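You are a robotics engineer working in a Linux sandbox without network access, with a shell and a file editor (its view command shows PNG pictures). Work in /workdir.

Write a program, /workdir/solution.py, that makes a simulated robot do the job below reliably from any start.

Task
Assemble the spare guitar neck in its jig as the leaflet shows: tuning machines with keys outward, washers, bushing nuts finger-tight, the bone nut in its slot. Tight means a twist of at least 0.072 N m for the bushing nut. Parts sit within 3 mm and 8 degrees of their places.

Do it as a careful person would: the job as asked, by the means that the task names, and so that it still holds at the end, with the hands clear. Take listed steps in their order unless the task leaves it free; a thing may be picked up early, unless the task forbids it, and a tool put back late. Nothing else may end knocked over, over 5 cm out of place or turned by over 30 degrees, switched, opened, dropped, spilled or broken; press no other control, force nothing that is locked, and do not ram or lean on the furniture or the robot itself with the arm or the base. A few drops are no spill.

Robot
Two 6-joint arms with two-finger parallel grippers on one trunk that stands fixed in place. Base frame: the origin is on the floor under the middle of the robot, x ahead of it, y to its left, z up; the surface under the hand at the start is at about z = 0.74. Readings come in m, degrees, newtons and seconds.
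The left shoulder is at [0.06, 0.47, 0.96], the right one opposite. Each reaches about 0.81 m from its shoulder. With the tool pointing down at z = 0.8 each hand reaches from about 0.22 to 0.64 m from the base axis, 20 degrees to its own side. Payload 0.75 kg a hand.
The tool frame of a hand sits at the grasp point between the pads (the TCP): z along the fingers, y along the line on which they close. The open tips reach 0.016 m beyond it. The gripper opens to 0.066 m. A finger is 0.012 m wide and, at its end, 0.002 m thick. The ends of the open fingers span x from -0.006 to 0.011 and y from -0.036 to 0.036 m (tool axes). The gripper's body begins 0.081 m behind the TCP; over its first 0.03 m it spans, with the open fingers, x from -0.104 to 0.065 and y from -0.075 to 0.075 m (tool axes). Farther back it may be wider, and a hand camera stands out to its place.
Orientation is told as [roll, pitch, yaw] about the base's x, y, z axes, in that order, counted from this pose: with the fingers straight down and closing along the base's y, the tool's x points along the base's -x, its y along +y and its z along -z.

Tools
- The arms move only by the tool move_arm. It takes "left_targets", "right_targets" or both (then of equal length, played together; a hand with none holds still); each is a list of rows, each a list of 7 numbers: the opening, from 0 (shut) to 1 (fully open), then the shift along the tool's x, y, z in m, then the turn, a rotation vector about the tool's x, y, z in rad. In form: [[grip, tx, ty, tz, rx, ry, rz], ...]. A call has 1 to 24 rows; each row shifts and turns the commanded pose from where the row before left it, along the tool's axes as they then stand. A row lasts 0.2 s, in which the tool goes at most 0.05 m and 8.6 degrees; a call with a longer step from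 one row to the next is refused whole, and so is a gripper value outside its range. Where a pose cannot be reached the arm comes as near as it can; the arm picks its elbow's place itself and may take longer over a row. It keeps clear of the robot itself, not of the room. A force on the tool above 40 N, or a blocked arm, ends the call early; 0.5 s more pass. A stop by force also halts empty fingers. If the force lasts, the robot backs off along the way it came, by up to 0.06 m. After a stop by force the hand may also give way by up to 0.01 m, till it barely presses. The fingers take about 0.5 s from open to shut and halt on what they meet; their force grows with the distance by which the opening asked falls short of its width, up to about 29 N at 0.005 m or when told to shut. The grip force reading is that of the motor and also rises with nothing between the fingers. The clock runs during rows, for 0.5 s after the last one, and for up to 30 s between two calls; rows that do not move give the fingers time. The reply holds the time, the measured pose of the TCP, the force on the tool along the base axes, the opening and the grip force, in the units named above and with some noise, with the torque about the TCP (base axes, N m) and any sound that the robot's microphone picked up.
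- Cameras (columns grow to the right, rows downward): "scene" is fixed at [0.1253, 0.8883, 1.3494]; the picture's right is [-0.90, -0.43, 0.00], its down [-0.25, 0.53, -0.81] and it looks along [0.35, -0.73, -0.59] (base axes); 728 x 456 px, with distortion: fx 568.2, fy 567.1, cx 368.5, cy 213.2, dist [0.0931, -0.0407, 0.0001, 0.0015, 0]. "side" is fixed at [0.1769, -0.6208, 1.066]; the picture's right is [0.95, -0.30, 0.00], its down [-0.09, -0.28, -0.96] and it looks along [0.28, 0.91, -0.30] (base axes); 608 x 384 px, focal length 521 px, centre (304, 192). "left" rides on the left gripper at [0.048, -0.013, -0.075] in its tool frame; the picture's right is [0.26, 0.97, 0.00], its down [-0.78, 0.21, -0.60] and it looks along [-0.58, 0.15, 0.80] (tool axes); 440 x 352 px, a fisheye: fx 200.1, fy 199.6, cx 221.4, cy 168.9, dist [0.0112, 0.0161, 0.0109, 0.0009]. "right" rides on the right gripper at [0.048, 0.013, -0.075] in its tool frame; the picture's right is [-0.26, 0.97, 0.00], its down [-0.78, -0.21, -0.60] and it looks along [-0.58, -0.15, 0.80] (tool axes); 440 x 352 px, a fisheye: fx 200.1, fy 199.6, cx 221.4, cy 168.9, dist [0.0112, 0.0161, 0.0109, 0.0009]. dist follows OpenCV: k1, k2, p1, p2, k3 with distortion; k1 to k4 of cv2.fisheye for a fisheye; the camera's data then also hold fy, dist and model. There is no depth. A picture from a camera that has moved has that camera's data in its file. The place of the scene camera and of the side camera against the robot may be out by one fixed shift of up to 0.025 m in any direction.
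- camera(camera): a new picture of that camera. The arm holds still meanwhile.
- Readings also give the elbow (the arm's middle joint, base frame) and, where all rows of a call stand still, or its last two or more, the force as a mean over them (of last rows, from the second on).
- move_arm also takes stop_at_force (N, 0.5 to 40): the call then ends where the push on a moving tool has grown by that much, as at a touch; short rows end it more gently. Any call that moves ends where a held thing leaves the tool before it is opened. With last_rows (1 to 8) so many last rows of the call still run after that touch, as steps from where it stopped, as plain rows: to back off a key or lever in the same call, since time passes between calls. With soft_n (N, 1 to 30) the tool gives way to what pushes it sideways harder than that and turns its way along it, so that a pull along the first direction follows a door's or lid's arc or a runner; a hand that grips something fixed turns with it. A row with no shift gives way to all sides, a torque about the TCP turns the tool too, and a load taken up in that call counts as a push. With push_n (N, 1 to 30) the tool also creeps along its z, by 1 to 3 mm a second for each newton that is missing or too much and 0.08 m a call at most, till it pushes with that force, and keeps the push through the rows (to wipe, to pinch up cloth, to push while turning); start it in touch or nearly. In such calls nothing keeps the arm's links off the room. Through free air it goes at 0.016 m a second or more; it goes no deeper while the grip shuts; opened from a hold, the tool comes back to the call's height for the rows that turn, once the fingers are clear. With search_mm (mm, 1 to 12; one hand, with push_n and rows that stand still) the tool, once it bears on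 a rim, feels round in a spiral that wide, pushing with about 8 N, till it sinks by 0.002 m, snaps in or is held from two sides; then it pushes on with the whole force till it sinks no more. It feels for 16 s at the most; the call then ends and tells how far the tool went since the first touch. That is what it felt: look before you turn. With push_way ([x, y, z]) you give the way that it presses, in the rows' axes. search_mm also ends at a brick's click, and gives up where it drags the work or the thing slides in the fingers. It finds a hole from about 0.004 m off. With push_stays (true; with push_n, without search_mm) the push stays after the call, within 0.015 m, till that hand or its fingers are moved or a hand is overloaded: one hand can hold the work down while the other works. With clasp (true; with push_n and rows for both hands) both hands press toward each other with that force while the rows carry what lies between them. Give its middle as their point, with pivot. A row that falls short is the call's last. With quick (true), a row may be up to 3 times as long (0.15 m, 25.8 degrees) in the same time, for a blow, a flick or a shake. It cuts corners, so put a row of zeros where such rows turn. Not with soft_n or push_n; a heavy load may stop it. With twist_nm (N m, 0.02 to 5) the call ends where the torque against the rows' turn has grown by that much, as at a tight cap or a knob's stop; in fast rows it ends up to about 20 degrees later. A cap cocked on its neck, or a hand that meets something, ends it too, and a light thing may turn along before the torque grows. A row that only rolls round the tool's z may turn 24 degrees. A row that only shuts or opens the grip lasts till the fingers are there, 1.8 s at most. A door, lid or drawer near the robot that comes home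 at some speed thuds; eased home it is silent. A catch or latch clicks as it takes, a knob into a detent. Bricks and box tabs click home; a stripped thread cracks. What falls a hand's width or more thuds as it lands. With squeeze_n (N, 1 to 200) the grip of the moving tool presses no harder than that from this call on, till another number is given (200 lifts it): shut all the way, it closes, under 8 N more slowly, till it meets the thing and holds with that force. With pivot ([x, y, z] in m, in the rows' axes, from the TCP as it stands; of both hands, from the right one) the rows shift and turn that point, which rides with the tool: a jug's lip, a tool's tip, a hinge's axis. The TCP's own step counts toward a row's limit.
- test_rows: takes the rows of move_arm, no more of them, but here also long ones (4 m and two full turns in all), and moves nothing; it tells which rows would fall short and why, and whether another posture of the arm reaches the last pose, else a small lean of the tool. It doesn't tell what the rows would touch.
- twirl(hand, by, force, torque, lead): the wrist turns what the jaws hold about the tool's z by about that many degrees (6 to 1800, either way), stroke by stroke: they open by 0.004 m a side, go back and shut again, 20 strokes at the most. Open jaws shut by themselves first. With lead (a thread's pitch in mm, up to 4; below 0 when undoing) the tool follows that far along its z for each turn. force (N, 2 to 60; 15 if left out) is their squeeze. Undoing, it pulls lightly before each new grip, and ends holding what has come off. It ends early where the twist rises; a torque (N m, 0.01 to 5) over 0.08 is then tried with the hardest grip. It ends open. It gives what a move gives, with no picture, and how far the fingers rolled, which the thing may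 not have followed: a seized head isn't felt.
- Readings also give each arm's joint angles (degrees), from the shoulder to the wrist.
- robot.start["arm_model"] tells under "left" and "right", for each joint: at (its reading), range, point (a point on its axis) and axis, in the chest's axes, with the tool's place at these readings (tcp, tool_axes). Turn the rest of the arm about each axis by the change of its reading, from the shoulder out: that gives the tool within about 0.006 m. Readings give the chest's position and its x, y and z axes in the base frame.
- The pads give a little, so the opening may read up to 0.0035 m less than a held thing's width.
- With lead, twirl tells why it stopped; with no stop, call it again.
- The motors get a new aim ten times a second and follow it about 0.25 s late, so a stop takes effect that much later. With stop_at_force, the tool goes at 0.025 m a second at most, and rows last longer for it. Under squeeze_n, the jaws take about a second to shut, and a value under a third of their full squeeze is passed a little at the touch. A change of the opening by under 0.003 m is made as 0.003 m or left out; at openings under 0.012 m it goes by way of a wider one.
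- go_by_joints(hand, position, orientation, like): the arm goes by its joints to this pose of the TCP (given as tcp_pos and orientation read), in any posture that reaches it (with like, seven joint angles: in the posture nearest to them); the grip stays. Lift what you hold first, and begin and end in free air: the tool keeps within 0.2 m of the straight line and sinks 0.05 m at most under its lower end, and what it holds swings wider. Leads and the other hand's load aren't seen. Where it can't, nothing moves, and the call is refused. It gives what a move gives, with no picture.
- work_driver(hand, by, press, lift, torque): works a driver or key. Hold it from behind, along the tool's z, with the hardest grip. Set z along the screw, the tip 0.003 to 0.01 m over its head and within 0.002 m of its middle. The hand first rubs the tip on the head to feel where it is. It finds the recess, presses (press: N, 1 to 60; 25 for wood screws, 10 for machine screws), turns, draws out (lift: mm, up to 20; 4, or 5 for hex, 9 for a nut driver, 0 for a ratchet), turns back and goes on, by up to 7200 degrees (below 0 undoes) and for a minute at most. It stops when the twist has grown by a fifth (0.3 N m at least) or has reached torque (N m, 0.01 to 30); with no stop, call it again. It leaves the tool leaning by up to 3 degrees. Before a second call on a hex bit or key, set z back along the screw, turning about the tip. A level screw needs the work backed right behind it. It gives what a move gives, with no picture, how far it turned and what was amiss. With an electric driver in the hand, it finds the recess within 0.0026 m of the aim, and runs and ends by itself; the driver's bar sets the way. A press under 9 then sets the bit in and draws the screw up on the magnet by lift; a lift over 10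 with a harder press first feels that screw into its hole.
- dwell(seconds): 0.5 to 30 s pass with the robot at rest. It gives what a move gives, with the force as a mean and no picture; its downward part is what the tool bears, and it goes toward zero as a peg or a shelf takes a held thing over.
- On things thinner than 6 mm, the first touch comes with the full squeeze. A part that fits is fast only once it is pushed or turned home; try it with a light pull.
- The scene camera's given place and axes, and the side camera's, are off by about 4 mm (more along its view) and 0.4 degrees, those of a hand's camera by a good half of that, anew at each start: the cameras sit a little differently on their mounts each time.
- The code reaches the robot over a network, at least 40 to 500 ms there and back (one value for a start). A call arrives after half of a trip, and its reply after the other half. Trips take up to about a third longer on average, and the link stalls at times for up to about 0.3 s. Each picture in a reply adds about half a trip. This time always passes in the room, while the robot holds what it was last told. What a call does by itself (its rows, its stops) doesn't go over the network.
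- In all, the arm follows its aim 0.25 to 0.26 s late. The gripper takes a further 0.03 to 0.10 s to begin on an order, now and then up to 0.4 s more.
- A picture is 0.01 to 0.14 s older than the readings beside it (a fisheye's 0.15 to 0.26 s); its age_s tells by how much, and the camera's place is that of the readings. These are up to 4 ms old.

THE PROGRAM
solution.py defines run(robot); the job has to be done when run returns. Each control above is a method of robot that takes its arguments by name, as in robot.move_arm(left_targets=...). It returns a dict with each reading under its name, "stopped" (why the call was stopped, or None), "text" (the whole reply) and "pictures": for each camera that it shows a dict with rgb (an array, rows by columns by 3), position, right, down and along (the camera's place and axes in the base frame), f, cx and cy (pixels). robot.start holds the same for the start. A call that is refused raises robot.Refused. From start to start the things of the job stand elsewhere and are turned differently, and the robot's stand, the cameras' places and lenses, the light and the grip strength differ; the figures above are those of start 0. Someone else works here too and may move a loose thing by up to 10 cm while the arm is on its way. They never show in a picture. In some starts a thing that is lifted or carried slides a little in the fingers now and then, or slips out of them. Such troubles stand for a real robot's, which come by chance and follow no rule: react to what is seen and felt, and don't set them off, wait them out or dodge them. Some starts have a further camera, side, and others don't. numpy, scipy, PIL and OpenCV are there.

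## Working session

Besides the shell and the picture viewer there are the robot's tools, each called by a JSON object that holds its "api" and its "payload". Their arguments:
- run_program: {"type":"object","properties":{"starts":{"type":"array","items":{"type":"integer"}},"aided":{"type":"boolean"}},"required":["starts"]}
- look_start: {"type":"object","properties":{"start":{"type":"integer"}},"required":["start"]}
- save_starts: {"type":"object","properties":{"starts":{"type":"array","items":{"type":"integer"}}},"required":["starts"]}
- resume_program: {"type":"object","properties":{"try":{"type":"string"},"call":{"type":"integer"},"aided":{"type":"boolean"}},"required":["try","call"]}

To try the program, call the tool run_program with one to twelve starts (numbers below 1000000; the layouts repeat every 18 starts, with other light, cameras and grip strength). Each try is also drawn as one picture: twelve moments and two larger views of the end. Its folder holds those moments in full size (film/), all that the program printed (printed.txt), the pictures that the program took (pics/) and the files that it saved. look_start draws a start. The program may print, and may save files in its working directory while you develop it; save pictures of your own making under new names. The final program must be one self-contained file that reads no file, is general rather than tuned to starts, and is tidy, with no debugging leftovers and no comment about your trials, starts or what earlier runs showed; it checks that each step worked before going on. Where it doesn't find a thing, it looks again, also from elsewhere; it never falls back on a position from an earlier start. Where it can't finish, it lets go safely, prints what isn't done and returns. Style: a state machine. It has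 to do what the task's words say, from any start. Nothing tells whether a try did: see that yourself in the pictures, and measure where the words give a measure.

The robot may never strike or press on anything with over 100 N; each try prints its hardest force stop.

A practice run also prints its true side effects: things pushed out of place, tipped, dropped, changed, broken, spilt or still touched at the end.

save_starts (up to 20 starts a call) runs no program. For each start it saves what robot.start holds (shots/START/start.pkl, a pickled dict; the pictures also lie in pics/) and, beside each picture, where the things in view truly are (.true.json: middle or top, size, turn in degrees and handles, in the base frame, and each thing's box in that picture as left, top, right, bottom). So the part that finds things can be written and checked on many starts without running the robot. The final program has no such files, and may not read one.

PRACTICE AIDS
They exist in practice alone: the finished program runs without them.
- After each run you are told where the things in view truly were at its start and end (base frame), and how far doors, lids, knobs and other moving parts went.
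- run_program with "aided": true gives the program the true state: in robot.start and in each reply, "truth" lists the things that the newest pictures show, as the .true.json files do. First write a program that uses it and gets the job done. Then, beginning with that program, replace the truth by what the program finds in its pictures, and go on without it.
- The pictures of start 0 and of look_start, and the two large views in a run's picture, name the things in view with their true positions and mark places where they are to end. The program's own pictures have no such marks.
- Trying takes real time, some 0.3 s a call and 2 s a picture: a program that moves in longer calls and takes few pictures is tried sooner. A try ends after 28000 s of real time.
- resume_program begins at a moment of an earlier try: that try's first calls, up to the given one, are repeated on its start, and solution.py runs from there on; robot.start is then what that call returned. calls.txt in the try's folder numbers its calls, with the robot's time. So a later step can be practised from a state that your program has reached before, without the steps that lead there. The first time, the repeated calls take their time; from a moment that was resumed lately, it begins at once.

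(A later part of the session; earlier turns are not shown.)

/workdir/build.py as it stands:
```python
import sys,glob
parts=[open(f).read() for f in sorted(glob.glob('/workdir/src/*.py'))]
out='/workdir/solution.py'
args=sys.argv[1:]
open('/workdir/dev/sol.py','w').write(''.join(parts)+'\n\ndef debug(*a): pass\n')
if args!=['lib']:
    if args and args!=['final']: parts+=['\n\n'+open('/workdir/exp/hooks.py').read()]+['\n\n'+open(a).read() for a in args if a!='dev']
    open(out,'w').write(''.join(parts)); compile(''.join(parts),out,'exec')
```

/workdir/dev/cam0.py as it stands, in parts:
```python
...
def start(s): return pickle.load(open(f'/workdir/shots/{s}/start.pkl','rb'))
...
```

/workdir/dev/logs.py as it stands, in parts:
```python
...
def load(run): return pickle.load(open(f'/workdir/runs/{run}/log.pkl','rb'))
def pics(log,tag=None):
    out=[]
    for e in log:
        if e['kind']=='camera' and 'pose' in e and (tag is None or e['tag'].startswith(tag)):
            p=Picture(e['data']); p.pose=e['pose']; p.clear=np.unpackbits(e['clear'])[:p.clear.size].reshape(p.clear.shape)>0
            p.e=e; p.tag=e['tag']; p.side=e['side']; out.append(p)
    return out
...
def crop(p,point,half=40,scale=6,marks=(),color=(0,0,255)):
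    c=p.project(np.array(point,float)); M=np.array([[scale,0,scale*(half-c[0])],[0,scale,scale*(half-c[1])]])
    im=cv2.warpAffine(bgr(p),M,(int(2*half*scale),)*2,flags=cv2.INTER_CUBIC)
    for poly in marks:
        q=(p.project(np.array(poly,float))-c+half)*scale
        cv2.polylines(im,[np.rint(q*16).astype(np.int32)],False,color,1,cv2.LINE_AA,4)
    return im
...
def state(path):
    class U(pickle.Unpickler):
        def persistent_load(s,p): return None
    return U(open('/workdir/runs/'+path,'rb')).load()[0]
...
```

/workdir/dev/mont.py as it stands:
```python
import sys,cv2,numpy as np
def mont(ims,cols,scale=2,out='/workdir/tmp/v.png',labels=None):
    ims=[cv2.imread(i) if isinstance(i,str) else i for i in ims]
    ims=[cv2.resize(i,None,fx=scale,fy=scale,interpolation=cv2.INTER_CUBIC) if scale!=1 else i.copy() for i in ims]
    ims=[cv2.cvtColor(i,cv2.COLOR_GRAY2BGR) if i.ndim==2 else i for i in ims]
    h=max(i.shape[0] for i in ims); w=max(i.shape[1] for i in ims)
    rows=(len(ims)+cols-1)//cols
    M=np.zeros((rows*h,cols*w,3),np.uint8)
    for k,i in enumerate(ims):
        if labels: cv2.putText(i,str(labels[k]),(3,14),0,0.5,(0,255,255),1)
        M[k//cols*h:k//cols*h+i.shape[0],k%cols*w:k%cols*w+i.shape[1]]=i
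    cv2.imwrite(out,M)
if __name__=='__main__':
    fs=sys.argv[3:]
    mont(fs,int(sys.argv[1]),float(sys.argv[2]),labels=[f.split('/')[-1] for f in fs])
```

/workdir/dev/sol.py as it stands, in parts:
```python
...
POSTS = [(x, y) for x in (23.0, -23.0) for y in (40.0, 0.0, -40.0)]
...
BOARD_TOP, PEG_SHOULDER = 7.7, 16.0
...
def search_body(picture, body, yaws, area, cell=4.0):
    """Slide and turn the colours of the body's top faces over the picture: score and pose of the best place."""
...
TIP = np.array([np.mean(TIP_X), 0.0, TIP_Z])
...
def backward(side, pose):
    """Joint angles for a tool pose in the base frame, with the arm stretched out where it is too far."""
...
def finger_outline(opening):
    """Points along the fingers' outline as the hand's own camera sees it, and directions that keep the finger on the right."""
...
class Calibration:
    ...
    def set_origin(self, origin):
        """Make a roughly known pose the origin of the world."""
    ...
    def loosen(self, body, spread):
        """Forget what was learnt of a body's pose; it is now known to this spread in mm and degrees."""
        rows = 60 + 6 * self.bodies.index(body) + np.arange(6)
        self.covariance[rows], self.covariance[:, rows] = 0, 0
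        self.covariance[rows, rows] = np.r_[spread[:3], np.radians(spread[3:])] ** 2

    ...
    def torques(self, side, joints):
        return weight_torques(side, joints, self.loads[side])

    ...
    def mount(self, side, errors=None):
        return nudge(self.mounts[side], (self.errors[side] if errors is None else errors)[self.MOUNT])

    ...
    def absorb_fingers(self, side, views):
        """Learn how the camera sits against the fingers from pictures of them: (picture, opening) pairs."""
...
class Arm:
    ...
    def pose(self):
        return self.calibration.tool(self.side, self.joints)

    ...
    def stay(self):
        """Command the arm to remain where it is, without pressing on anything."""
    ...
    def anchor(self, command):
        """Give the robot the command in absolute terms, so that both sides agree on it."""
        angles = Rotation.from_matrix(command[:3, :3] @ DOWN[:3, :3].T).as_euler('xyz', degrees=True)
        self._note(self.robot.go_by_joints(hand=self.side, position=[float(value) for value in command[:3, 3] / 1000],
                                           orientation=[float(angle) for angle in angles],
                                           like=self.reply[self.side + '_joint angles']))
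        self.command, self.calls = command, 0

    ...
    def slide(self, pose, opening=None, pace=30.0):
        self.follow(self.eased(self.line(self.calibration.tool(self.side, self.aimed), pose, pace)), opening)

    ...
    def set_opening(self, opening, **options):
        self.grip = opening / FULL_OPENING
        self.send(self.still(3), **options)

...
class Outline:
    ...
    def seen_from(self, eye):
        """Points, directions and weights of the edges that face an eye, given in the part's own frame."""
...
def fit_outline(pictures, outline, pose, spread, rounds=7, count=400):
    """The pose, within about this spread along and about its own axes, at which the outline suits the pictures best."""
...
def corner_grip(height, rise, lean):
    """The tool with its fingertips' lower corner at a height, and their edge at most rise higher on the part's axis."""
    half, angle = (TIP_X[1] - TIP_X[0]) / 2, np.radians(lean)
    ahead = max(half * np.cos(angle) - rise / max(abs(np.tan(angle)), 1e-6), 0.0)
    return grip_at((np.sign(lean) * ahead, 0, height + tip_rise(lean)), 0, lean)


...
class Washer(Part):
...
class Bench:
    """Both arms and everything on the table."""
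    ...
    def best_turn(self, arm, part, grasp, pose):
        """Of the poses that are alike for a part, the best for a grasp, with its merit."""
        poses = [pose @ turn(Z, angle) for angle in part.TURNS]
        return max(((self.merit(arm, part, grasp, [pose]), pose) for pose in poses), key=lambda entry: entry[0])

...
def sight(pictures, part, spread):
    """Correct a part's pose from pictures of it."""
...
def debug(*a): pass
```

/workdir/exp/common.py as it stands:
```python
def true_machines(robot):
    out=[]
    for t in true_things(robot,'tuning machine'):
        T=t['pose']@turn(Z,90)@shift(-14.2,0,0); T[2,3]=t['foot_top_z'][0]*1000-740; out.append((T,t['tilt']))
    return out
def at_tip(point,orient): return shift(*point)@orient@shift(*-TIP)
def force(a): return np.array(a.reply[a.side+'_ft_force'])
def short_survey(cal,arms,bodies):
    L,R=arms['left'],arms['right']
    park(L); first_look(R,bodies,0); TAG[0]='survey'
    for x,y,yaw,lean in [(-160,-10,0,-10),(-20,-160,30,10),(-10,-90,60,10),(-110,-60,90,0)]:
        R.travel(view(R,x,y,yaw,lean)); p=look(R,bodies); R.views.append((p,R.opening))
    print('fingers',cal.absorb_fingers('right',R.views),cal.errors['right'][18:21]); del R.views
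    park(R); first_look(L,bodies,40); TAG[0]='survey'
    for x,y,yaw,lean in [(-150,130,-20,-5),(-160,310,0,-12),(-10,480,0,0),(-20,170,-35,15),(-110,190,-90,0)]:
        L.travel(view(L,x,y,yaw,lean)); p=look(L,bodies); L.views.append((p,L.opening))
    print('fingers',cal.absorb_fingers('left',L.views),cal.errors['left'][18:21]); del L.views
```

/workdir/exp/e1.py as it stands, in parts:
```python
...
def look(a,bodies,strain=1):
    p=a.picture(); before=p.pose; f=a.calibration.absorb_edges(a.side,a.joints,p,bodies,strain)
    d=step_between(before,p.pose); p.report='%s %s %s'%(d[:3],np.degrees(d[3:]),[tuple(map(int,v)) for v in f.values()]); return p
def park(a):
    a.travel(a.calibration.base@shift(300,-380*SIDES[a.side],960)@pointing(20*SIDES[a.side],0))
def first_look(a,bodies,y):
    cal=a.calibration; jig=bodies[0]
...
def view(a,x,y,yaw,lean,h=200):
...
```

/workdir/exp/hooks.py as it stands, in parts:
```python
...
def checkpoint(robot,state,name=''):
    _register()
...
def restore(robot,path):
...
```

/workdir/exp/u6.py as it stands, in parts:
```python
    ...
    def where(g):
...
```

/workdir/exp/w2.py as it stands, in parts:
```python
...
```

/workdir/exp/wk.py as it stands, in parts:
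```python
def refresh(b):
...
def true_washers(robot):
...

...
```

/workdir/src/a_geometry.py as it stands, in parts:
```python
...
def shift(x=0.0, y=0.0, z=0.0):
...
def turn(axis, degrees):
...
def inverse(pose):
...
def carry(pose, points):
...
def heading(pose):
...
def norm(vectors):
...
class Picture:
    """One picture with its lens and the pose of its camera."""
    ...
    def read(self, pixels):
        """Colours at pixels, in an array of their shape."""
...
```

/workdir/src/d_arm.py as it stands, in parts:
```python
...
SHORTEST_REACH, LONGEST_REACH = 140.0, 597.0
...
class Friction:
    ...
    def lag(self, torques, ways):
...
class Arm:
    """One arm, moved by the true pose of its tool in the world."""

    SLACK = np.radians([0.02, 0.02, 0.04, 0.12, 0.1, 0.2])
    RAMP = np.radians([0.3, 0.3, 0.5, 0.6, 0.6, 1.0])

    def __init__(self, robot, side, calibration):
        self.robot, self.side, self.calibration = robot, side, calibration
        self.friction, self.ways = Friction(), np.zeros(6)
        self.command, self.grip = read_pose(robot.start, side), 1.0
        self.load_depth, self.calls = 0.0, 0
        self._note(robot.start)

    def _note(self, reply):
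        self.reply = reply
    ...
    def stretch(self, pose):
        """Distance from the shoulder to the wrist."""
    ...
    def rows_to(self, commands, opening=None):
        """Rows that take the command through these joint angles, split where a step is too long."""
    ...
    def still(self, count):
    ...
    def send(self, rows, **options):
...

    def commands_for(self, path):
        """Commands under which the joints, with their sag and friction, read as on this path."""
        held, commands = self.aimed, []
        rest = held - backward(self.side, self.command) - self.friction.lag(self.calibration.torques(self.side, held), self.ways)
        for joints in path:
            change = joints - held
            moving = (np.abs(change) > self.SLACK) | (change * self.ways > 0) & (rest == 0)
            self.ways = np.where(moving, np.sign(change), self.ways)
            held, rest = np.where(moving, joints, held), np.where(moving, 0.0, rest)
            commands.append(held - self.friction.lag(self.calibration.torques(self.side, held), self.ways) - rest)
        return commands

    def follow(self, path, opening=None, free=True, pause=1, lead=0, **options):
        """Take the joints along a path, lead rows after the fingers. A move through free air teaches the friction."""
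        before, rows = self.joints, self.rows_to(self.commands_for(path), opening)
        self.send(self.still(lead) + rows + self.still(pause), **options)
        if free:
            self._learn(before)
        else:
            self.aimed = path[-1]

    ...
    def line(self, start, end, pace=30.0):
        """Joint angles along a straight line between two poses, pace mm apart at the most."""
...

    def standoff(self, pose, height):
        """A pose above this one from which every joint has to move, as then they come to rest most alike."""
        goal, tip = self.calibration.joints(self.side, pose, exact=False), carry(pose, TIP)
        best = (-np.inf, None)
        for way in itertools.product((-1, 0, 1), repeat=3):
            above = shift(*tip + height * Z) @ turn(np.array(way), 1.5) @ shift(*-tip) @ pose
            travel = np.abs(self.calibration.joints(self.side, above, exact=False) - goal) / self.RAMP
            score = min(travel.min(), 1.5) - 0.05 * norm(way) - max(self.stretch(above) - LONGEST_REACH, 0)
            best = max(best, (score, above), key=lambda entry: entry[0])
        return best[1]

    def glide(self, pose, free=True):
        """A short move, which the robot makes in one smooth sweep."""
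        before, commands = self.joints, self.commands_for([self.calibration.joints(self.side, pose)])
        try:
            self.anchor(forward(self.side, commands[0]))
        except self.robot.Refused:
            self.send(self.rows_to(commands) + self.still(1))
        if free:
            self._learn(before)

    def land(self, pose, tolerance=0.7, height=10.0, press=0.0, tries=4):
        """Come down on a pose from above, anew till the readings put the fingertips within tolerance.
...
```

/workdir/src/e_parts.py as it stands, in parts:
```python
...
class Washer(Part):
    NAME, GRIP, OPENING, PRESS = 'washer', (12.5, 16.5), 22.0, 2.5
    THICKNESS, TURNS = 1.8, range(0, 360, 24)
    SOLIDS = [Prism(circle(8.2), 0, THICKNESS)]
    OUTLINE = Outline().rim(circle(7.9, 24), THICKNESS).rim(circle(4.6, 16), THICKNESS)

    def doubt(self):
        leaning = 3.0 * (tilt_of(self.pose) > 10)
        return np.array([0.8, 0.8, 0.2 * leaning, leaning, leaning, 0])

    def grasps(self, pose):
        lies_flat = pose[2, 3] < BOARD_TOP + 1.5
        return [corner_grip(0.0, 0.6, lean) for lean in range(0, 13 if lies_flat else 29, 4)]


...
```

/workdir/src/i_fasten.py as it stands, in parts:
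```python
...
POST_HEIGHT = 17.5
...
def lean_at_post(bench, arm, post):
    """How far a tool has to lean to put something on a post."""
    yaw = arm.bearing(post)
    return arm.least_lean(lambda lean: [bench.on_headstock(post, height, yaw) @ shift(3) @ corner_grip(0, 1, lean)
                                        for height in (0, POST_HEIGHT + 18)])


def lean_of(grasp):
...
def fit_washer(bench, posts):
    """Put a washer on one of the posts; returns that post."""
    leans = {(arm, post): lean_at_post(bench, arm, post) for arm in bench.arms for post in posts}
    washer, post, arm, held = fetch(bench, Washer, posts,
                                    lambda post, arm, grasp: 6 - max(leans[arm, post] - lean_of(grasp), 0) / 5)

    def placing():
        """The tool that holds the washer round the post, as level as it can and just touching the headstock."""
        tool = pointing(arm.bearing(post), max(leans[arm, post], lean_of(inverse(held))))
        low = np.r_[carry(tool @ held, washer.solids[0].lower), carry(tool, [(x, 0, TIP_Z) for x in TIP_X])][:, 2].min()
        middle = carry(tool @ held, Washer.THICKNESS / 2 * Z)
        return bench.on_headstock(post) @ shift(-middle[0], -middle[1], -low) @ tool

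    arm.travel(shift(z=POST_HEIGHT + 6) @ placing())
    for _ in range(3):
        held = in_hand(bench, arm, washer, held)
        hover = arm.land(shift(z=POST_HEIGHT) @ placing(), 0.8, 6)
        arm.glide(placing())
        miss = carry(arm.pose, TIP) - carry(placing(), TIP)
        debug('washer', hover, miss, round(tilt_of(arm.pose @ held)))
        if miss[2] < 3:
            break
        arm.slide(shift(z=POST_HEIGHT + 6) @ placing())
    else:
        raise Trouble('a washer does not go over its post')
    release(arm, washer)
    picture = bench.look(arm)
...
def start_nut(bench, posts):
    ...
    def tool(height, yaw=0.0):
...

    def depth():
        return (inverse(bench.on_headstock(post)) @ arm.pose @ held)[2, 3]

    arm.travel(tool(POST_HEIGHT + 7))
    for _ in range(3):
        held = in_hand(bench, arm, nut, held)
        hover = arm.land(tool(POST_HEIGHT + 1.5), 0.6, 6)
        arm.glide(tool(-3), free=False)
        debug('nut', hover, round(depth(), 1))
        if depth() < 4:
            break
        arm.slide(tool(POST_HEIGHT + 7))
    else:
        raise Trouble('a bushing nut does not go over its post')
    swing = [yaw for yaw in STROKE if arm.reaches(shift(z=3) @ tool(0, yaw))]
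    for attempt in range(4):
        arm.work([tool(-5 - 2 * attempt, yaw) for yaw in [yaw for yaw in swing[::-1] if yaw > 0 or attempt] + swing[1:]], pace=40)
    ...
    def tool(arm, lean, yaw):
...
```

View /workdir/tmp/v.png

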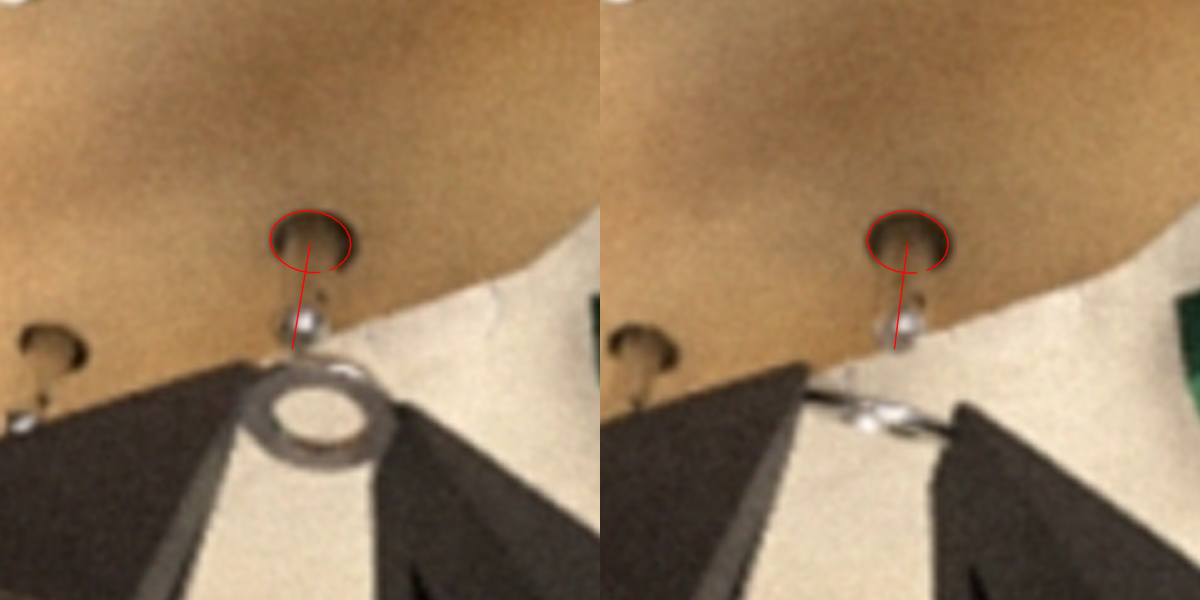

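```bash
cd /workdir; cat > dev/ed.py <<'EOF'
def sub(f,a,b):
    f='/workdir/'+f; s=open(f).read(); assert s.count(a)==1,(f,a,s.count(a)); open(f,'w').write(s.replace(a,b))
def between(f,a,b,new):
    f='/workdir/'+f; s=open(f).read(); i=s.index(a); j=s.index(b,i+1) if b else len(s); open(f,'w').write(s[:i]+new+s[j:])
EOF
python3 - <<'EOF'
import sys; sys.path.insert(0,'/workdir/dev')
from ed import *
f='src/d_arm.py'
between(f,'    def commands_for','    def follow','''    def commands_for(self, path, onward=False):
        """Commands under which the joints, with their sag and friction, read as on this path.

        On an onward move, joints that keep their direction also keep the lag that they have.
        """
        held, commands = self.aimed, []
        rest = held - backward(self.side, self.command) - self.friction.lag(self.calibration.torques(self.side, held), self.ways)
        for joints in path:
            change = joints - held
            steady = (change * self.ways > 0) & (onward | (rest == 0))
            moving = steady | (np.abs(change) > self.SLACK)
            self.ways = np.where(moving, np.sign(change), self.ways)
            held, rest = np.where(moving, joints, held), np.where(moving & ~steady, 0.0, rest)
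            commands.append(held - self.friction.lag(self.calibration.torques(self.side, held), self.ways) - rest)
        return commands

''')
between(f,'    def standoff','    def glide','''    def sink(self, pose, pace=2.0):
        """Go on slowly, straight down from a landing."""
        path = self.line(shift(z=(self.pose - pose)[2, 3]) @ pose, pose, pace)
        self.send(self.rows_to(self.commands_for(path, onward=True)) + self.still(1))

    def standoff(self, pose, height):
        """A pose above this one from which every joint has to move, as then they come to rest most alike.

        Each joint comes from the side from which it would go on if the tool sank further.
        """
        goal, tip = self.calibration.joints(self.side, pose, exact=False), carry(pose, TIP)
        onward = self.calibration.joints(self.side, shift(z=-8) @ pose, exact=False) - goal
        best = (-np.inf, None)
        for way in itertools.product((-1, 0, 1), repeat=3):
            above = shift(*tip + height * Z) @ turn(np.array(way), 1.5) @ shift(*-tip) @ pose
            travel = (goal - self.calibration.joints(self.side, above, exact=False)) / self.RAMP
            travel = np.where(np.abs(onward) > self.SLACK, travel * np.sign(onward), np.abs(travel))
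            score = np.minimum(travel, 1.5) @ self.LEVERS - 0.05 * norm(way) - max(self.stretch(above) - LONGEST_REACH - 3, 0)
            best = max(best, (score, above), key=lambda entry: entry[0])
        return best[1]

''')
sub(f,'''    RAMP = np.radians([0.3, 0.3, 0.5, 0.6, 0.6, 1.0])
''','''    RAMP = np.radians([0.3, 0.3, 0.5, 0.6, 0.6, 1.0])
    LEVERS = np.array([1.0, 1.0, 1.0, 0.6, 0.8, 0.2])
''')
f='src/i_fasten.py'
sub(f,'''        hover = arm.land(shift(z=POST_HEIGHT) @ placing(), 0.8, 6)
        arm.glide(placing())
''','''        hover = arm.land(shift(z=POST_HEIGHT) @ placing(), 0.7, 7)
        arm.sink(placing())
''')
sub(f,'''        arm.glide(tool(-3), free=False)
''','''        arm.sink(tool(-3))
''')
sub(f,'shift(3) @ corner_grip','shift(6) @ corner_grip')
EOF
python3 build.py exp/e1.py exp/common.py exp/wk.py exp/w2.py
```

```text
(no output)
```

{"api": "resume_program", "payload": {"try": "023_start0", "call": 244, "aided": true}}

```text
start 0: the program ran to its end; ended at 531 s after 14 calls; force stops 0; side effects: none; picture: runs/035_start0/film.png
truly, at the start (base frame, m): guitar neck middle [0.633, 0.215, 0.775], turned -90.0 degrees; tuning machine middle [0.39, 0.483, 0.76], turned 97.0 degrees; washer middle [0.383, 0.117, 0.749], turned -96.0 degrees; tuning machine middle [0.358, 0.346, 0.76], turned -98.0 degrees; washer middle [0.375, 0.076, 0.749], turned -71.0 degrees; tuning machine middle [0.436, 0.217, 0.76], turned 27.0 degrees; washer middle [0.403, 0.043, 0.757], turned -90.0 degrees; tuning machine middle [0.403, 0.398, 0.76], turned -80.0 degrees; washer middle [0.403, 0.007, 0.757], turned -90.0 degrees; tuning machine middle [0.433, 0.559, 0.76], turned -110.0 degrees; washer middle [0.363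, -0.029, 0.749], turned -91.0 degrees; tuning machine middle [0.347, 0.27, 0.76], turned -62.0 degrees; washer middle [0.403, -0.065, 0.757], turned -90.0 degrees; bone nut middle [0.383, -0.103, 0.76], turned -90.0 degrees; bushing nut middle [0.364, 0.44, 0.746], turned 124.0 degrees; bushing nut middle [0.604, 0.255, 0.746], turned -33.0 degrees
truly, at the end (base frame, m): guitar neck middle [0.518, 0.215, 0.783], turned -90.0 degrees; tuning machine middle [0.48, -0.065, 0.78], turned 90.0 degrees; washer middle [0.38, 0.115, 0.749], turned -88.0 degrees; tuning machine middle [0.554, -0.065, 0.78], turned -90.0 degrees; washer middle [0.375, 0.076, 0.749], turned -71.0 degrees; tuning machine middle [0.554, 0.015, 0.78], turned -90.0 degrees; washer middle [0.403, 0.043, 0.757], turned -90.0 degrees; tuning machine middle [0.48, 0.015, 0.78], turned 89.0 degrees; washer middle [0.403, 0.007, 0.757], turned -90.0 degrees; tuning machine middle [0.48, -0.025, 0.78], turned 89.0 degrees; washer middle [0.363, -0.029, 0.749], turned -91.0 degrees; tuning machine middle [0.554, -0.025, 0.78], turned -90.0 degrees; washer middle [0.403, -0.065, 0.757], turned -90.0 degrees; bone nut middle [0.383, -0.103, 0.76], turned -90.0 degrees; bushing nut middle [0.364, 0.44, 0.746], turned 124.0 degrees; bushing nut middle [0.604, 0.255, 0.746], turned -33.0 degrees
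TROUBLE the fingers have lost a washer
== checkpoint washers call 258 t=531
```

```bash
cd /workdir; cat $(ls -d runs/* | tail -1)/debug.txt
```

```text
0 fetch washer [-134.1  142.2    7.7] (23.0, 40.0) left 12 None
247 sight washer [-1.49  0.02 -0.  ] [-0.  0.  0.] 1.32
249 sight washer [ 0.2  -0.16 -0.  ] [-0.  0.  0.] 1.4
255 landed [-0.4  0.3  0.4]
256 picked [1.2 1.9 0.3] 0.0
```

```bash
cd /workdir; cat > exp/w3.py <<'EOF'
def bench_boot(robot):
    b=Bench(robot); cal=b.calibration; b.neck.pose=shift(115.9,0,22); b.board.pose=shift(-134.1,35); b.rest.pose=shift(115.9,0,0)
    p=Picture(robot.start['pictures']['scene']); p.pose=cal.base@p.pose
    sc,T=search_body(p,b.jig,np.arange(-180,180,4),(100,900,-500,700)); sc,T=search_body(p,b.jig,heading(T)+np.arange(-3,3.1,.5),(100,900,-500,700))
    cal.set_origin(T); cal.loosen(b.board,[3,3,.01,.01,.01,.3]); cal.loosen(b.neck,[3,3,.01,.01,.01,.3])
    for a in b.arms: a.anchor(a.command)
    return b
def experiment(robot):
    W=[Washer(T) for T,t in true_washers(robot) if t<5 and T[2,3]<10]
    b=bench_boot(robot); cal=b.calibration; b.parts+=W
    L,R=b.arms; park(L); first_look(R,b.bodies,0)
    for x,y,yaw,lean in [(-160,-10,0,-10),(-10,-90,60,10),(-110,-60,90,0)]:
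        R.travel(view(R,x,y,yaw,lean)); p=look(R,b.bodies); R.views.append((p,R.opening))
    cal.absorb_fingers('right',R.views); del R.views
    arm=R; W=[w for w in W if b.best_turn(arm,w,corner_grip(0,.6,0),w.pose)[0]>2.5]
    variants=[(l,p,o) for l in(0,6,12) for p in(2.5,9,18) for o in(200,6)]
    rnd=np.random.default_rng(int(abs(robot.start['right_tcp_pos'][0])*1e5)); rnd.shuffle(variants)
    for k,(lean,press,sq) in enumerate(variants):
        w=W[k%len(W)]; g=corner_grip(0,.6,lean); TAG[0]='t%d'%k
        try:
            m,w.pose=b.best_turn(arm,w,g,w.pose)
            arm.travel(shift(z=22)@w.pose@g,w.OPENING); sight([b.look(arm)],w,(3,3,0,0,0,0)); sight([b.look(arm)],w,(.5,.5,0,0,0,0))
            miss=arm.land(w.pose@g,.8,press=2.5)
            if press>3: arm.sink(shift(z=-press)@w.pose@g,4)
            a=(inverse(w.pose)@arm.pose@inverse(g)); arm.set_opening(0,squeeze_n=sq); arm.set_opening(0); c=(inverse(w.pose)@arm.pose@inverse(g))[:3,3]; w1=arm.opening
            at=arm.pose; b.look(arm)
            arm.slide(shift(z=8)@arm.pose); arm.set_opening(0,squeeze_n=200); w2=arm.opening
            debug('T',lean,press,sq,'m',round(m,1),a[:3,3],'roll',round(np.degrees(a[2,1]),1),c,round(w1,1),round(w2,1))
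            if w2>5: arm.glide(at)
            arm.set_opening(w.OPENING); arm.slide(shift(z=20)@arm.pose)
        except Trouble as e: debug('T',lean,press,sq,e); arm.set_opening(w.OPENING); arm.slide(shift(z=20)@arm.pose)
EOF
python3 build.py exp/e1.py exp/common.py exp/wk.py exp/w3.py
```

```text
(no output)
```

{"api": "run_program", "payload": {"starts": [1,5,10], "aided": true}}

```text
start 1: the program ran to its end; ended at 387 s after 298 calls; force stops 6, the hardest at 41 N; side effects: none; picture: runs/036_start1/film.png
truly, at the start (base frame, m): guitar neck middle [0.633, 0.215, 0.775], turned -90.0 degrees; tuning machine middle [0.374, 0.491, 0.76], turned -99.0 degrees; washer middle [0.407, 0.128, 0.749], turned -88.0 degrees; tuning machine middle [0.338, 0.353, 0.76], turned 160.0 degrees; washer middle [0.382, 0.087, 0.749], turned -95.0 degrees; tuning machine middle [0.407, 0.416, 0.76], turned 86.0 degrees; washer middle [0.376, 0.044, 0.749], turned -96.0 degrees; tuning machine middle [0.398, 0.328, 0.76], turned -163.0 degrees; washer middle [0.372, -0.011, 0.749], turned -92.0 degrees; tuning machine middle [0.366, 0.255, 0.76], turned -134.0 degrees; washer middle [0.417, -0.026, 0.749], turned -90.0 degrees; tuning machine middle [0.461, 0.479, 0.76], turned -169.0 degrees; washer middle [0.377, -0.071, 0.749], turned -81.0 degrees; bone nut middle [0.383, -0.103, 0.76], turned -90.0 degrees; bushing nut middle [0.458, 0.282, 0.746], turned 149.0 degrees; bushing nut middle [0.58, 0.096, 0.746], turned -104.0 degrees
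truly, at the end (base frame, m): guitar neck middle [0.633, 0.215, 0.775], turned -90.0 degrees; tuning machine middle [0.374, 0.491, 0.76], turned -99.0 degrees; washer middle [0.407, 0.128, 0.749], turned -88.0 degrees; tuning machine middle [0.338, 0.353, 0.76], turned 160.0 degrees; washer middle [0.382, 0.087, 0.749], turned -95.0 degrees; tuning machine middle [0.407, 0.416, 0.76], turned 86.0 degrees; washer middle [0.376, 0.044, 0.749], turned -96.0 degrees; tuning machine middle [0.398, 0.328, 0.76], turned -163.0 degrees; washer middle [0.37, -0.002, 0.749], turned -87.0 degrees; tuning machine middle [0.366, 0.255, 0.76], turned -134.0 degrees; washer middle [0.414, -0.013, 0.749], turned -90.0 degrees; tuning machine middle [0.461, 0.479, 0.76], turned -169.0 degrees; washer middle [0.383, -0.056, 0.749], turned -90.0 degrees; bone nut middle [0.383, -0.103, 0.76], turned -90.0 degrees; bushing nut middle [0.458, 0.282, 0.746], turned 149.0 degrees; bushing nut middle [0.58, 0.096, 0.746], turned -104.0 degrees
first right 0.48 [ -2.  -27.2] 0.0 [(99, 105), (55, 65), (42, 59), (0, 0)]

start 5: the program ran to its end; ended at 333 s after 247 calls; force stops 4, the hardest at 44 N; side effects: none; picture: runs/036_start5/film.png
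truly, at the start (base frame, m): guitar neck middle [0.533, 0.115, 0.775], turned -90.0 degrees; tuning machine middle [0.33, 0.478, 0.76], turned -96.0 degrees; washer middle [0.284, 0.026, 0.749], turned -83.0 degrees; tuning machine middle [0.256, 0.248, 0.76], turned 80.0 degrees; washer middle [0.279, -0.012, 0.749], turned -98.0 degrees; tuning machine middle [0.352, 0.238, 0.76], turned 43.0 degrees; washer middle [0.316, -0.043, 0.749], turned -92.0 degrees; tuning machine middle [0.244, 0.38, 0.76], turned 63.0 degrees; washer middle [0.282, -0.087, 0.749], turned -103.0 degrees; tuning machine middle [0.239, 0.116, 0.76], turned -135.0 degrees; washer middle [0.286, -0.124, 0.749], turned -84.0 degrees; tuning machine middle [0.323, 0.099, 0.76], turned -112.0 degrees; washer middle [0.273, -0.162, 0.749], turned -88.0 degrees; bone nut middle [0.283, -0.203, 0.76], turned -90.0 degrees; bushing nut middle [0.469, 0.01, 0.746], turned 115.0 degrees; bushing nut middle [0.269, -0.229, 0.754], turned -174.0 degrees
truly, at the end (base frame, m): guitar neck middle [0.533, 0.115, 0.775], turned -90.0 degrees; tuning machine middle [0.33, 0.478, 0.76], turned -96.0 degrees; washer middle [0.284, 0.031, 0.749], turned -68.0 degrees; tuning machine middle [0.256, 0.248, 0.76], turned 80.0 degrees; washer middle [0.278, -0.005, 0.749], turned -101.0 degrees; tuning machine middle [0.352, 0.238, 0.76], turned 43.0 degrees; washer middle [0.315, -0.035, 0.749], turned -98.0 degrees; tuning machine middle [0.244, 0.38, 0.76], turned 63.0 degrees; washer middle [0.274, -0.035, 0.749], turned -103.0 degrees; tuning machine middle [0.239, 0.116, 0.76], turned -135.0 degrees; washer middle [0.286, -0.124, 0.749], turned -84.0 degrees; tuning machine middle [0.323, 0.099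, 0.76], turned -112.0 degrees; washer middle [0.278, -0.158, 0.749], turned -87.0 degrees; bone nut middle [0.283, -0.203, 0.76], turned -90.0 degrees; bushing nut middle [0.469, 0.01, 0.746], turned 115.0 degrees; bushing nut middle [0.269, -0.229, 0.754], turned -174.0 degrees
first right 0.51 [-27.52   5.41] -4.0 [(173, 178), (3, 3), (43, 65), (0, 0)]

start 10: the program ran to its end; ended at 319 s after 240 calls; force stops 2, the hardest at 40 N; side effects: none; picture: runs/036_start10/film.png
truly, at the start (base frame, m): guitar neck middle [0.633, 0.215, 0.775], turned -90.0 degrees; tuning machine middle [0.456, 0.459, 0.76], turned -153.0 degrees; washer middle [0.416, 0.125, 0.749], turned -92.0 degrees; tuning machine middle [0.358, 0.525, 0.76], turned 109.0 degrees; washer middle [0.388, 0.092, 0.749], turned -82.0 degrees; tuning machine middle [0.39, 0.467, 0.76], turned 117.0 degrees; washer middle [0.377, 0.054, 0.749], turned -85.0 degrees; tuning machine middle [0.424, 0.36, 0.76], turned -66.0 degrees; washer middle [0.389, 0.009, 0.749], turned -87.0 degrees; tuning machine middle [0.44, 0.295, 0.76], turned -1.0 degrees; washer middle [0.389, -0.028, 0.749], turned -82.0 degrees; tuning machine middle [0.449, 0.211, 0.76], turned 108.0 degrees; washer middle [0.38, -0.063, 0.749], turned -77.0 degrees; bone nut middle [0.384, -0.103, 0.76], turned -90.0 degrees; bushing nut middle [0.391, 0.283, 0.746], turned -50.0 degrees; bushing nut middle [0.579, 0.302, 0.746], turned -30.0 degrees
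truly, at the end (base frame, m): guitar neck middle [0.633, 0.215, 0.775], turned -90.0 degrees; tuning machine middle [0.456, 0.459, 0.76], turned -153.0 degrees; washer middle [0.416, 0.125, 0.749], turned -92.0 degrees; tuning machine middle [0.358, 0.525, 0.76], turned 109.0 degrees; washer middle [0.388, 0.092, 0.749], turned -82.0 degrees; tuning machine middle [0.39, 0.467, 0.76], turned 117.0 degrees; washer middle [0.377, 0.054, 0.749], turned -85.0 degrees; tuning machine middle [0.424, 0.36, 0.76], turned -66.0 degrees; washer middle [0.392, 0.025, 0.749], turned -97.0 degrees; tuning machine middle [0.44, 0.295, 0.76], turned -1.0 degrees; washer middle [0.395, -0.009, 0.749], turned -113.0 degrees; tuning machine middle [0.449, 0.211, 0.76], turned 108.0 degrees; washer middle [0.406, -0.045, 0.749], turned -79.0 degrees; bone nut middle [0.384, -0.103, 0.76], turned -90.0 degrees; bushing nut middle [0.391, 0.283, 0.746], turned -50.0 degrees; bushing nut middle [0.428, -0.193, 0.746], turned 137.0 degrees
first right 0.5 [ -2.  -35.2] 0.0 [(91, 107), (63, 66), (50, 63), (0, 0)]
```

```bash
cd /workdir; for d in $(ls -d runs/* | tail -3); do grep -h " T " $d/debug.txt | sed "s/^/${d##*start} /"; done | sort -k4,4n -k5,5n -k6,6n
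```

```text
1 83 T 0 2.5 6 m 5.5 [-1.2  0.3  0.1] roll -0.0 [0.6 3.5 0.1] 15.2 14.4
10 90 T 0 2.5 6 a washer is not where it was
5 30 T 0 2.5 6 a washer is not where it was
1 185 T 0 2.5 200 m 5.5 [ 0.7 -0.2  0. ] roll 0.1 [2.2 2.8 0.3] 14.6 14.6
10 148 T 0 2.5 200 a washer is not where it was
5 142 T 0 2.5 200 a washer is not where it was
1 251 T 0 9 6 m 5.5 [ 1.5 -0.   0.3] roll -0.1 [3.1 3.3 0.5] 14.8 14.4
10 152 T 0 9 6 a washer is not where it was
5 227 T 0 9 6 m 5.4 [0.4 0.7 0.7] roll 0.1 [0.4 0.6 0.7] 23.5 0.0
1 30 T 0 9 200 m 5.5 [-0.5 -1.   0. ] roll 0.0 [ 6.3 -0.1  0.4] 14.4 14.4
10 30 T 0 9 200 m 5.4 [0.3 1.2 0.3] roll 0.2 [1.5 6.  0.9] 14.6 14.6
5 60 T 0 9 200 m 5.4 [0.4 1.1 0.3] roll 0.2 [3.2 2.4 0.4] 14.3 14.3
1 65 T 0 18 6 m 5.4 [ 0.6  1.5 -0.1] roll 0.1 [ 0.8  1.7 -0.2] 23.6 0.0
10 210 T 0 18 6 m -10.0 [-3.9  5.1  0.9] roll -1.0 [-1.9  6.1  1. ] 15.1 14.6
5 26 T 0 18 6 m 5.4 [ 0.4 -1.3  0.8] roll -0.2 [ 0.5 -1.5  0.8] 23.5 0.0
1 169 T 0 18 200 stopped in row 6 (right hand): the force on the tool passed its limit at 40 N (the readings are from after the stop); the commanded pose is now the measured one
10 143 T 0 18 200 m 5.0 [-0.6 -2.7  0.7] roll -0.3 [ 1.1 -7.8  1.1] 14.6 14.6
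5 210 T 0 18 200 a washer is not where it was
1 124 T 6 2.5 6 stopped in row 4 (right hand): the held thing left the tool; the commanded pose is now the measured one
10 231 T 6 2.5 6 a washer is not where it was
5 77 T 6 2.5 6 m 5.4 [-0.2  0.5  0.8] roll 0.2 [-0.1 -0.4  0.8] 19.6 0.0
1 106 T 6 2.5 200 m 5.3 [-0.8  0.3  0. ] roll -0.0 [2.5 0.8 0.1] 14.6 14.6
10 108 T 6 2.5 200 m 5.3 [-0.3 -1.8  0.9] roll -0.2 [ 1.8 -3.2  2.4] 0.0 0.0
5 102 T 6 2.5 200 stopped in row 3 (right hand): the held thing left the tool; the commanded pose is now the measured one
1 48 T 6 9 6 stopped in row 4 (right hand): the held thing left the tool; the commanded pose is now the measured one
10 86 T 6 9 6 stopped in row 4 (right hand): the held thing left the tool; the commanded pose is now the measured one
5 134 T 6 9 6 stopped in row 4 (right hand): the held thing left the tool; the commanded pose is now the measured one
1 234 T 6 9 200 stopped in row 1 (right hand): the force on the tool passed its limit at 40 N (the readings are from after the stop); the commanded pose is now the measured one
10 127 T 6 9 200 a washer is not where it was
5 172 T 6 9 200 m 5.4 [0.  1.5 0.8] roll 0.3 [4.1 3.6 2. ] 0.0 0.0
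1 267 T 6 18 6 stopped in row 6 (right hand): the force on the tool passed its limit at 40 N (the readings are from after the stop); the commanded pose is now the measured one
10 48 T 6 18 6 m 5.4 [1.6 2.5 0.6] roll 0.2 [2.  2.9 0.6] 23.7 0.0
5 90 T 6 18 6 stopped in row 5 (right hand): the force on the tool passed its limit at 41 N (the readings are from after the stop); the commanded pose is now the measured one
1 139 T 6 18 200 stopped in row 6 (right hand): the force on the tool passed its limit at 40 N (the readings are from after the stop); the commanded pose is now the measured one
10 191 T 6 18 200 a washer is not where it was
5 138 T 6 18 200 a washer is not where it was
1 155 T 12 2.5 6 stopped in row 4 (right hand): the held thing left the tool; the commanded pose is now the measured one
10 227 T 12 2.5 6 stopped in row 4 (right hand): the held thing left the tool; the commanded pose is now the measured one
5 245 T 12 2.5 6 stopped in row 4 (right hand): the held thing left the tool; the commanded pose is now the measured one
1 88 T 12 2.5 200 a washer is not where it was
10 170 T 12 2.5 200 stopped in row 3 (right hand): the held thing left the tool; the commanded pose is now the measured one
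5 190 T 12 2.5 200 m 5.4 [-0.  -0.4  1.2] roll -0.0 [3.3 4.3 1.3] 14.3 14.3
1 218 T 12 9 6 m 5.3 [-0.6 -1.6  0.6] roll -0.3 [-0.6 -1.7  0.6] 23.2 0.0
10 67 T 12 9 6 stopped in row 5 (right hand): the force on the tool passed its limit at 40 N (the readings are from after the stop); the commanded pose is now the measured one
5 206 T 12 9 6 stopped in row 5 (right hand): the force on the tool passed its limit at 40 N (the readings are from after the stop); the commanded pose is now the measured one
1 295 T 12 9 200 m 5.3 [-0.7  0.1  0.2] roll -0.2 [5.  5.4 0.5] 14.4 14.4
10 187 T 12 9 200 m 5.3 [-0.6 -1.4  0.6] roll -0.2 [ 4.2 -2.6  0.7] 0.0 0.0
5 119 T 12 9 200 m 5.3 [0.3 0.7 0.6] roll -0.3 [3.3 8.7 1.8] 0.0 0.0
1 201 T 12 18 6 stopped in row 6 (right hand): the force on the tool passed its limit at 41 N (the readings are from after the stop); the commanded pose is now the measured one
10 52 T 12 18 6 a washer is not where it was
5 43 T 12 18 6 stopped in row 6 (right hand): the force on the tool passed its limit at 40 N (the readings are from after the stop); the commanded pose is now the measured one
1 278 T 12 18 200 stopped in row 6 (right hand): the force on the tool passed its limit at 40 N (the readings are from after the stop); the commanded pose is now the measured one
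10 123 T 12 18 200 stopped in row 1 (right hand): the force on the tool passed its limit at 40 N (the readings are from after the stop); the commanded pose is now the measured one
5 157 T 12 18 200 stopped in row 4 (right hand): the force on the tool passed its limit at 44 N (the readings are from after the stop); the commanded pose is now the measured one
```

```bash
cd /workdir
python3 - <<'EOF'
import sys; sys.path.insert(0,'/workdir/dev')
from ed import *
sub('src/e_parts.py','''        lies_flat = pose[2, 3] < BOARD_TOP + 1.5
        return [corner_grip(0.0, 0.6, lean) for lean in range(0, 13 if lies_flat else 29, 4)]''','''        """Only upright fingers, set down on the surface, catch the rim of a washer that lies flat."""
        lies_flat = pose[2, 3] < BOARD_TOP + 1.5
        return [corner_grip(0.0, 0.6, lean) for lean in range(0, 1 if lies_flat else 29, 4)]''')
sub('src/e_parts.py',"(12.5, 16.5), 22.0, 2.5","(12.5, 16.5), 21.0, 2.0")
sub('src/g_skills.py','''    arm.set_opening(0)
    held = centred''','''    if part.PRESS:
        arm.stay()
    arm.set_opening(0)
    held = centred''')
sub('src/i_fasten.py',"6 - max(leans[arm, post] - lean_of(grasp), 0) / 5","6 - (max(leans[arm, post] - lean_of(grasp), 0) / 12) ** 2")
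EOF
cat > exp/w2.py <<'EOF'
def experiment(robot):
    b=restore(robot,'/workdir/runs/023_start0/state_244.pkl'); cal=b.calibration; refresh(b)
    robot.truth=pickle.load(open('/workdir/runs/018_start0/log.pkl','rb'))[0]['reply']['truth']; b.parts+=[Washer(T) for T,_ in true_washers(robot)]
    posts=list(POSTS)
    while posts:
        TAG[0]='washer%d'%len(posts)
        try: post=fit_washer(b,posts)
        except Trouble as e:
            print('TROUBLE',e); break
        posts.remove(post)
    checkpoint(robot,b,'washers')
EOF
python3 build.py exp/e1.py exp/common.py exp/wk.py exp/w2.py
```

```text
(no output)
```

{"api": "resume_program", "payload": {"try": "023_start0", "call": 244, "aided": true}}

```text
start 0: the program ran to its end; ended at 729 s after 140 calls; force stops 0; side effects: none; picture: runs/037_start0/film.png
truly, at the start (base frame, m): guitar neck middle [0.633, 0.215, 0.775], turned -90.0 degrees; tuning machine middle [0.39, 0.483, 0.76], turned 97.0 degrees; washer middle [0.383, 0.117, 0.749], turned -96.0 degrees; tuning machine middle [0.358, 0.346, 0.76], turned -98.0 degrees; washer middle [0.375, 0.076, 0.749], turned -71.0 degrees; tuning machine middle [0.436, 0.217, 0.76], turned 27.0 degrees; washer middle [0.403, 0.043, 0.757], turned -90.0 degrees; tuning machine middle [0.403, 0.398, 0.76], turned -80.0 degrees; washer middle [0.403, 0.007, 0.757], turned -90.0 degrees; tuning machine middle [0.433, 0.559, 0.76], turned -110.0 degrees; washer middle [0.363, -0.029, 0.749], turned -91.0 degrees; tuning machine middle [0.347, 0.27, 0.76], turned -62.0 degrees; washer middle [0.403, -0.065, 0.757], turned -90.0 degrees; bone nut middle [0.383, -0.103, 0.76], turned -90.0 degrees; bushing nut middle [0.364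, 0.44, 0.746], turned 124.0 degrees; bushing nut middle [0.604, 0.255, 0.746], turned -33.0 degrees
truly, at the end (base frame, m): guitar neck middle [0.518, 0.215, 0.783], turned -90.0 degrees; tuning machine middle [0.48, -0.065, 0.78], turned 90.0 degrees; washer middle [0.495, 0.015, 0.786], turned -119.0 degrees; tuning machine middle [0.554, -0.065, 0.78], turned -90.0 degrees; washer middle [0.541, 0.014, 0.786], turned -105.0 degrees; tuning machine middle [0.554, 0.015, 0.78], turned -90.0 degrees; washer middle [0.54, -0.024, 0.786], turned -96.0 degrees; tuning machine middle [0.48, 0.015, 0.78], turned 89.0 degrees; washer middle [0.54, -0.065, 0.786], turned -103.0 degrees; tuning machine middle [0.48, -0.025, 0.78], turned 89.0 degrees; washer middle [0.494, -0.065, 0.786], turned -101.0 degrees; tuning machine middle [0.554, -0.025, 0.78], turned -90.0 degrees; washer middle [0.493, -0.024, 0.786], turned -98.0 degrees; bone nut middle [0.383, -0.103, 0.76], turned -90.0 degrees; bushing nut middle [0.364, 0.44, 0.746], turned 124.0 degrees; bushing nut middle [0.604, 0.255, 0.746], turned -33.0 degrees
== checkpoint washers call 384 t=728
```

```bash
cd /workdir; cat $(ls -d runs/* | tail -1)/debug.txt
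```

```text
0 fetch washer [-142.1  101.2    7.7] (23.0, 40.0) left 0 None
247 sight washer [-0.88  0.11 -0.  ] [-0.  0.  0.] 1.15
249 sight washer [ 0.82 -0.27 -0.  ] [-0.  0.  0.] 1.02
253 landed [ 0.6 -0.3  0.1]
255 picked [1.  1.3 0.3] 14.3
257 sight washer [ 1.36 -0.74  1.37] [-0.78 -1.84  0.02] 0.98
259 sight washer [ 0.74 -0.65 -0.06] [-0.37 -0.39 -0.  ] 1.38
264 washer [ 0.1 -0.1  0.8] [ 0.8 -0.4 -0. ] 24
267 sight washer [ 0.17 -0.13 -0.  ] [-0.  0.  0.] 0.8
267 fetch washer [-114.1   68.2   16. ] (23.0, 0.0) right 12 None
270 sight washer [-1.05 -1.08 -0.  ] [-0.  0.  0.] 0.99
272 sight washer [ 0.22  0.24 -0.  ] [-0.  0.  0.] 1.02
276 landed [ 0.7  0.1 -0.8]
278 picked [ 0.   0.9 -0.9] 14.3
280 sight washer [-0.27  0.09  1.08] [ 0.85 -0.62 -0.  ] 1.25
282 sight washer [ 0.17 -0.24 -0.35] [-1.59  1.72  0.  ] 1.46
285 washer [ 0.2 -0.1 -0.5] [-1.   0.1  0.6] 7
288 sight washer [-1.06  0.69 -0.  ] [-0.  0.  0.] 0.65
288 fetch washer [-114.1   32.2   16. ] (23.0, -40.0) right 8 None
290 sight washer [-0.94 -0.92 -0.  ] [-0.  0.  0.] 0.68
292 sight washer [-0.15 -0.01 -0.  ] [-0.  0.  0.] 0.81
296 landed [ 0.1  0.1 -0.2]
298 picked [ 0.1 -0.  -1. ] 14.3
300 sight washer [ 0.65  1.21 -0.3 ] [-0.4   0.29  0.  ] 1.34
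302 sight washer [-0.22 -0.46  0.25] [-1.36  1.6  -0.  ] 1.4
311 washer [-0.6 -0.2 -1.7] [-0.5 -0.3  0.5] 3
314 sight washer [-0.46  0.7  -0.  ] [-0.  0.  0.] 0.75
314 fetch washer [-134.1  142.2    7.7] (-23.0, 40.0) left 0 None
317 sight washer [-1.53 -0.06 -0.  ] [-0.  0.  0.] 1.02
319 sight washer [ 0.2  -0.15 -0.  ] [-0.  0.  0.] 0.85
323 landed [0.9 0.2 0. ]
325 picked [ 1.3 -0.2  0.2] 14.6
327 sight washer [ 0.96 -0.46  0.43] [ 0.1   0.23 -0.  ] 0.88
329 sight washer [ 0.38 -0.38  0.15] [ 0.37  0.35 -0.  ] 1.27
336 washer [-0.1 -0.1 -0.1] [-0.3  1.   0.1] 11
339 sight washer [ 0.13  0.02 -0.  ] [-0.  0.  0.] 0.62
339 fetch washer [-114.1  -39.8   16. ] (-23.0, 0.0) right 4 None
342 sight washer [-0.81 -1.36 -0.  ] [-0.  0.  0.] 0.72
344 sight washer [ 0.11  0.52 -0.  ] [-0.  0.  0.] 0.91
346 landed [ 0.7 -0.1 -1.1]
348 picked [-2.  -0.  -3.2] 14.3
350 sight washer [ 0.54  0.53 -0.13] [ 0.56 -0.4  -0.  ] 1.24
352 sight washer [ 0.15 -0.13 -0.32] [-0.78  0.76 -0.  ] 1.13
359 washer [-0.   0.6  0.1] [-0.1  0.4  1. ] 8
362 sight washer [-1.26  0.47 -0.  ] [-0.  0.  0.] 0.9
362 fetch washer [-154.1   -3.8    7.7] (-23.0, -40.0) right 0 None
364 sight washer [-0.83 -1.43 -0.  ] [-0.  0.  0.] 0.63
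366 sight washer [-0.08  0.85 -0.  ] [-0.  0.  0.] 0.82
372 landed [1.1 0.2 0.5]
374 picked [0.9 0.9 0.8] 14.3
376 sight washer [0.77 0.97 0.22] [-2.39  1.8   0.  ] 1.36
378 sight washer [-0.25  0.07 -0.01] [ 0.03 -0.03 -0.  ] 1.09
381 washer [-0.5  0.1 -0.5] [0.9 0.1 1.1] 1
384 sight washer [ 0.01 -0.48 -0.  ] [-0.  0.  0.] 0.85
```

```bash
cd /workdir; cat > tmp/a.py <<'EOF'
import sys; sys.path.insert(0,'/workdir/dev')
from logs import *
log=load('037_start0'); b=state('037_start0/state_384.pkl'); cal=b.calibration
ims=[]
for p in pics(log):
    if p.e['n'] in(259,329,302,378):
        tool=p.pose@inverse(cal.mount(p.side)); w=p.e['opening']
        pts,ways=finger_outline(w)
        g=corner_grip(0,.6,8 if p.e['n']==302 else 0)
        pose,score=fit_outline([p],Washer.OUTLINE,tool@inverse(g),(1.5,0.001,1,0,0,0)); pose2,score2=fit_outline([p],Washer.OUTLINE,pose,(.5,1,.5,0,0,0))
        print(p.e['n'],(g@inverse(tool)@pose)[:3,3],score,(g@inverse(tool)@pose2)[:3,3],score2)
        o,ws,_=Washer.OUTLINE.seen_from(carry(inverse(pose),p.eye))
        ims.append(crop(p,pose[:3,3],28,8,[carry(tool,[a-.3*d,a+.3*d]) for a,d in zip(pts,ways)]+[carry(pose,[a-.2*d,a+.2*d]) for a,d in zip(o,ws)]))
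mont(ims,4,1)
for e in log:
    if 344<e.get('n',0)<349 and 'command' in e: print(e['n'],e['kind'],carry(e['pose'],TIP),np.degrees(e['joints']),np.degrees(e['joints']-backward('right',e['command'])),e['ways'])
EOF
python3 tmp/a.py
```

```text
259 [ 1.75  0.   -0.46] 1.4281770949781223 [ 1.71 -0.28 -0.23] 1.2777370499419893
302 [ 0.64 -0.    1.71] 1.2959734494129558 [ 0.6  -0.27  1.86] 1.139087777661036
329 [ 0.42 -0.    0.11] 1.2601855225712586 [ 0.29 -0.31  0.21] 1.234738262028225
378 [ 0.86 -0.   -1.77] 1.0928014284756864 [ 0.74 -0.19 -1.51] 1.0822956051338635
345 go_by_joints [-116.24  -41.85   25.96] [49.41 46.35 72.35  0.81 58.83 -2.51] [ 0.26  0.39  1.18 -0.22 -0.05  0.49] [-1.  1. -1.  1.  1. -1.]
346 go_by_joints [-114.07  -40.68   15.23] [49.8  47.21 73.02 -0.67 56.26 -0.33] [-0.31  0.62 -0.24  0.13  0.61 -0.36] [ 1.  1.  1. -1. -1.  1.]
347 go_by_joints [-116.19  -42.34   12.55] [49.81 47.29 73.45 -0.56 56.16 -0.38] [ 0.02  1.33  0.97  0.06 -0.08  0.01] [0. 0. 0. 0. 0. 0.]
348 move_arm [-115.87  -42.02   13.04] [49.81 47.25 73.42 -0.56 56.13 -0.38] [ 0.02  1.29  0.94  0.06 -0.11  0.  ] [0. 0. 0. 0. 0. 0.]
```

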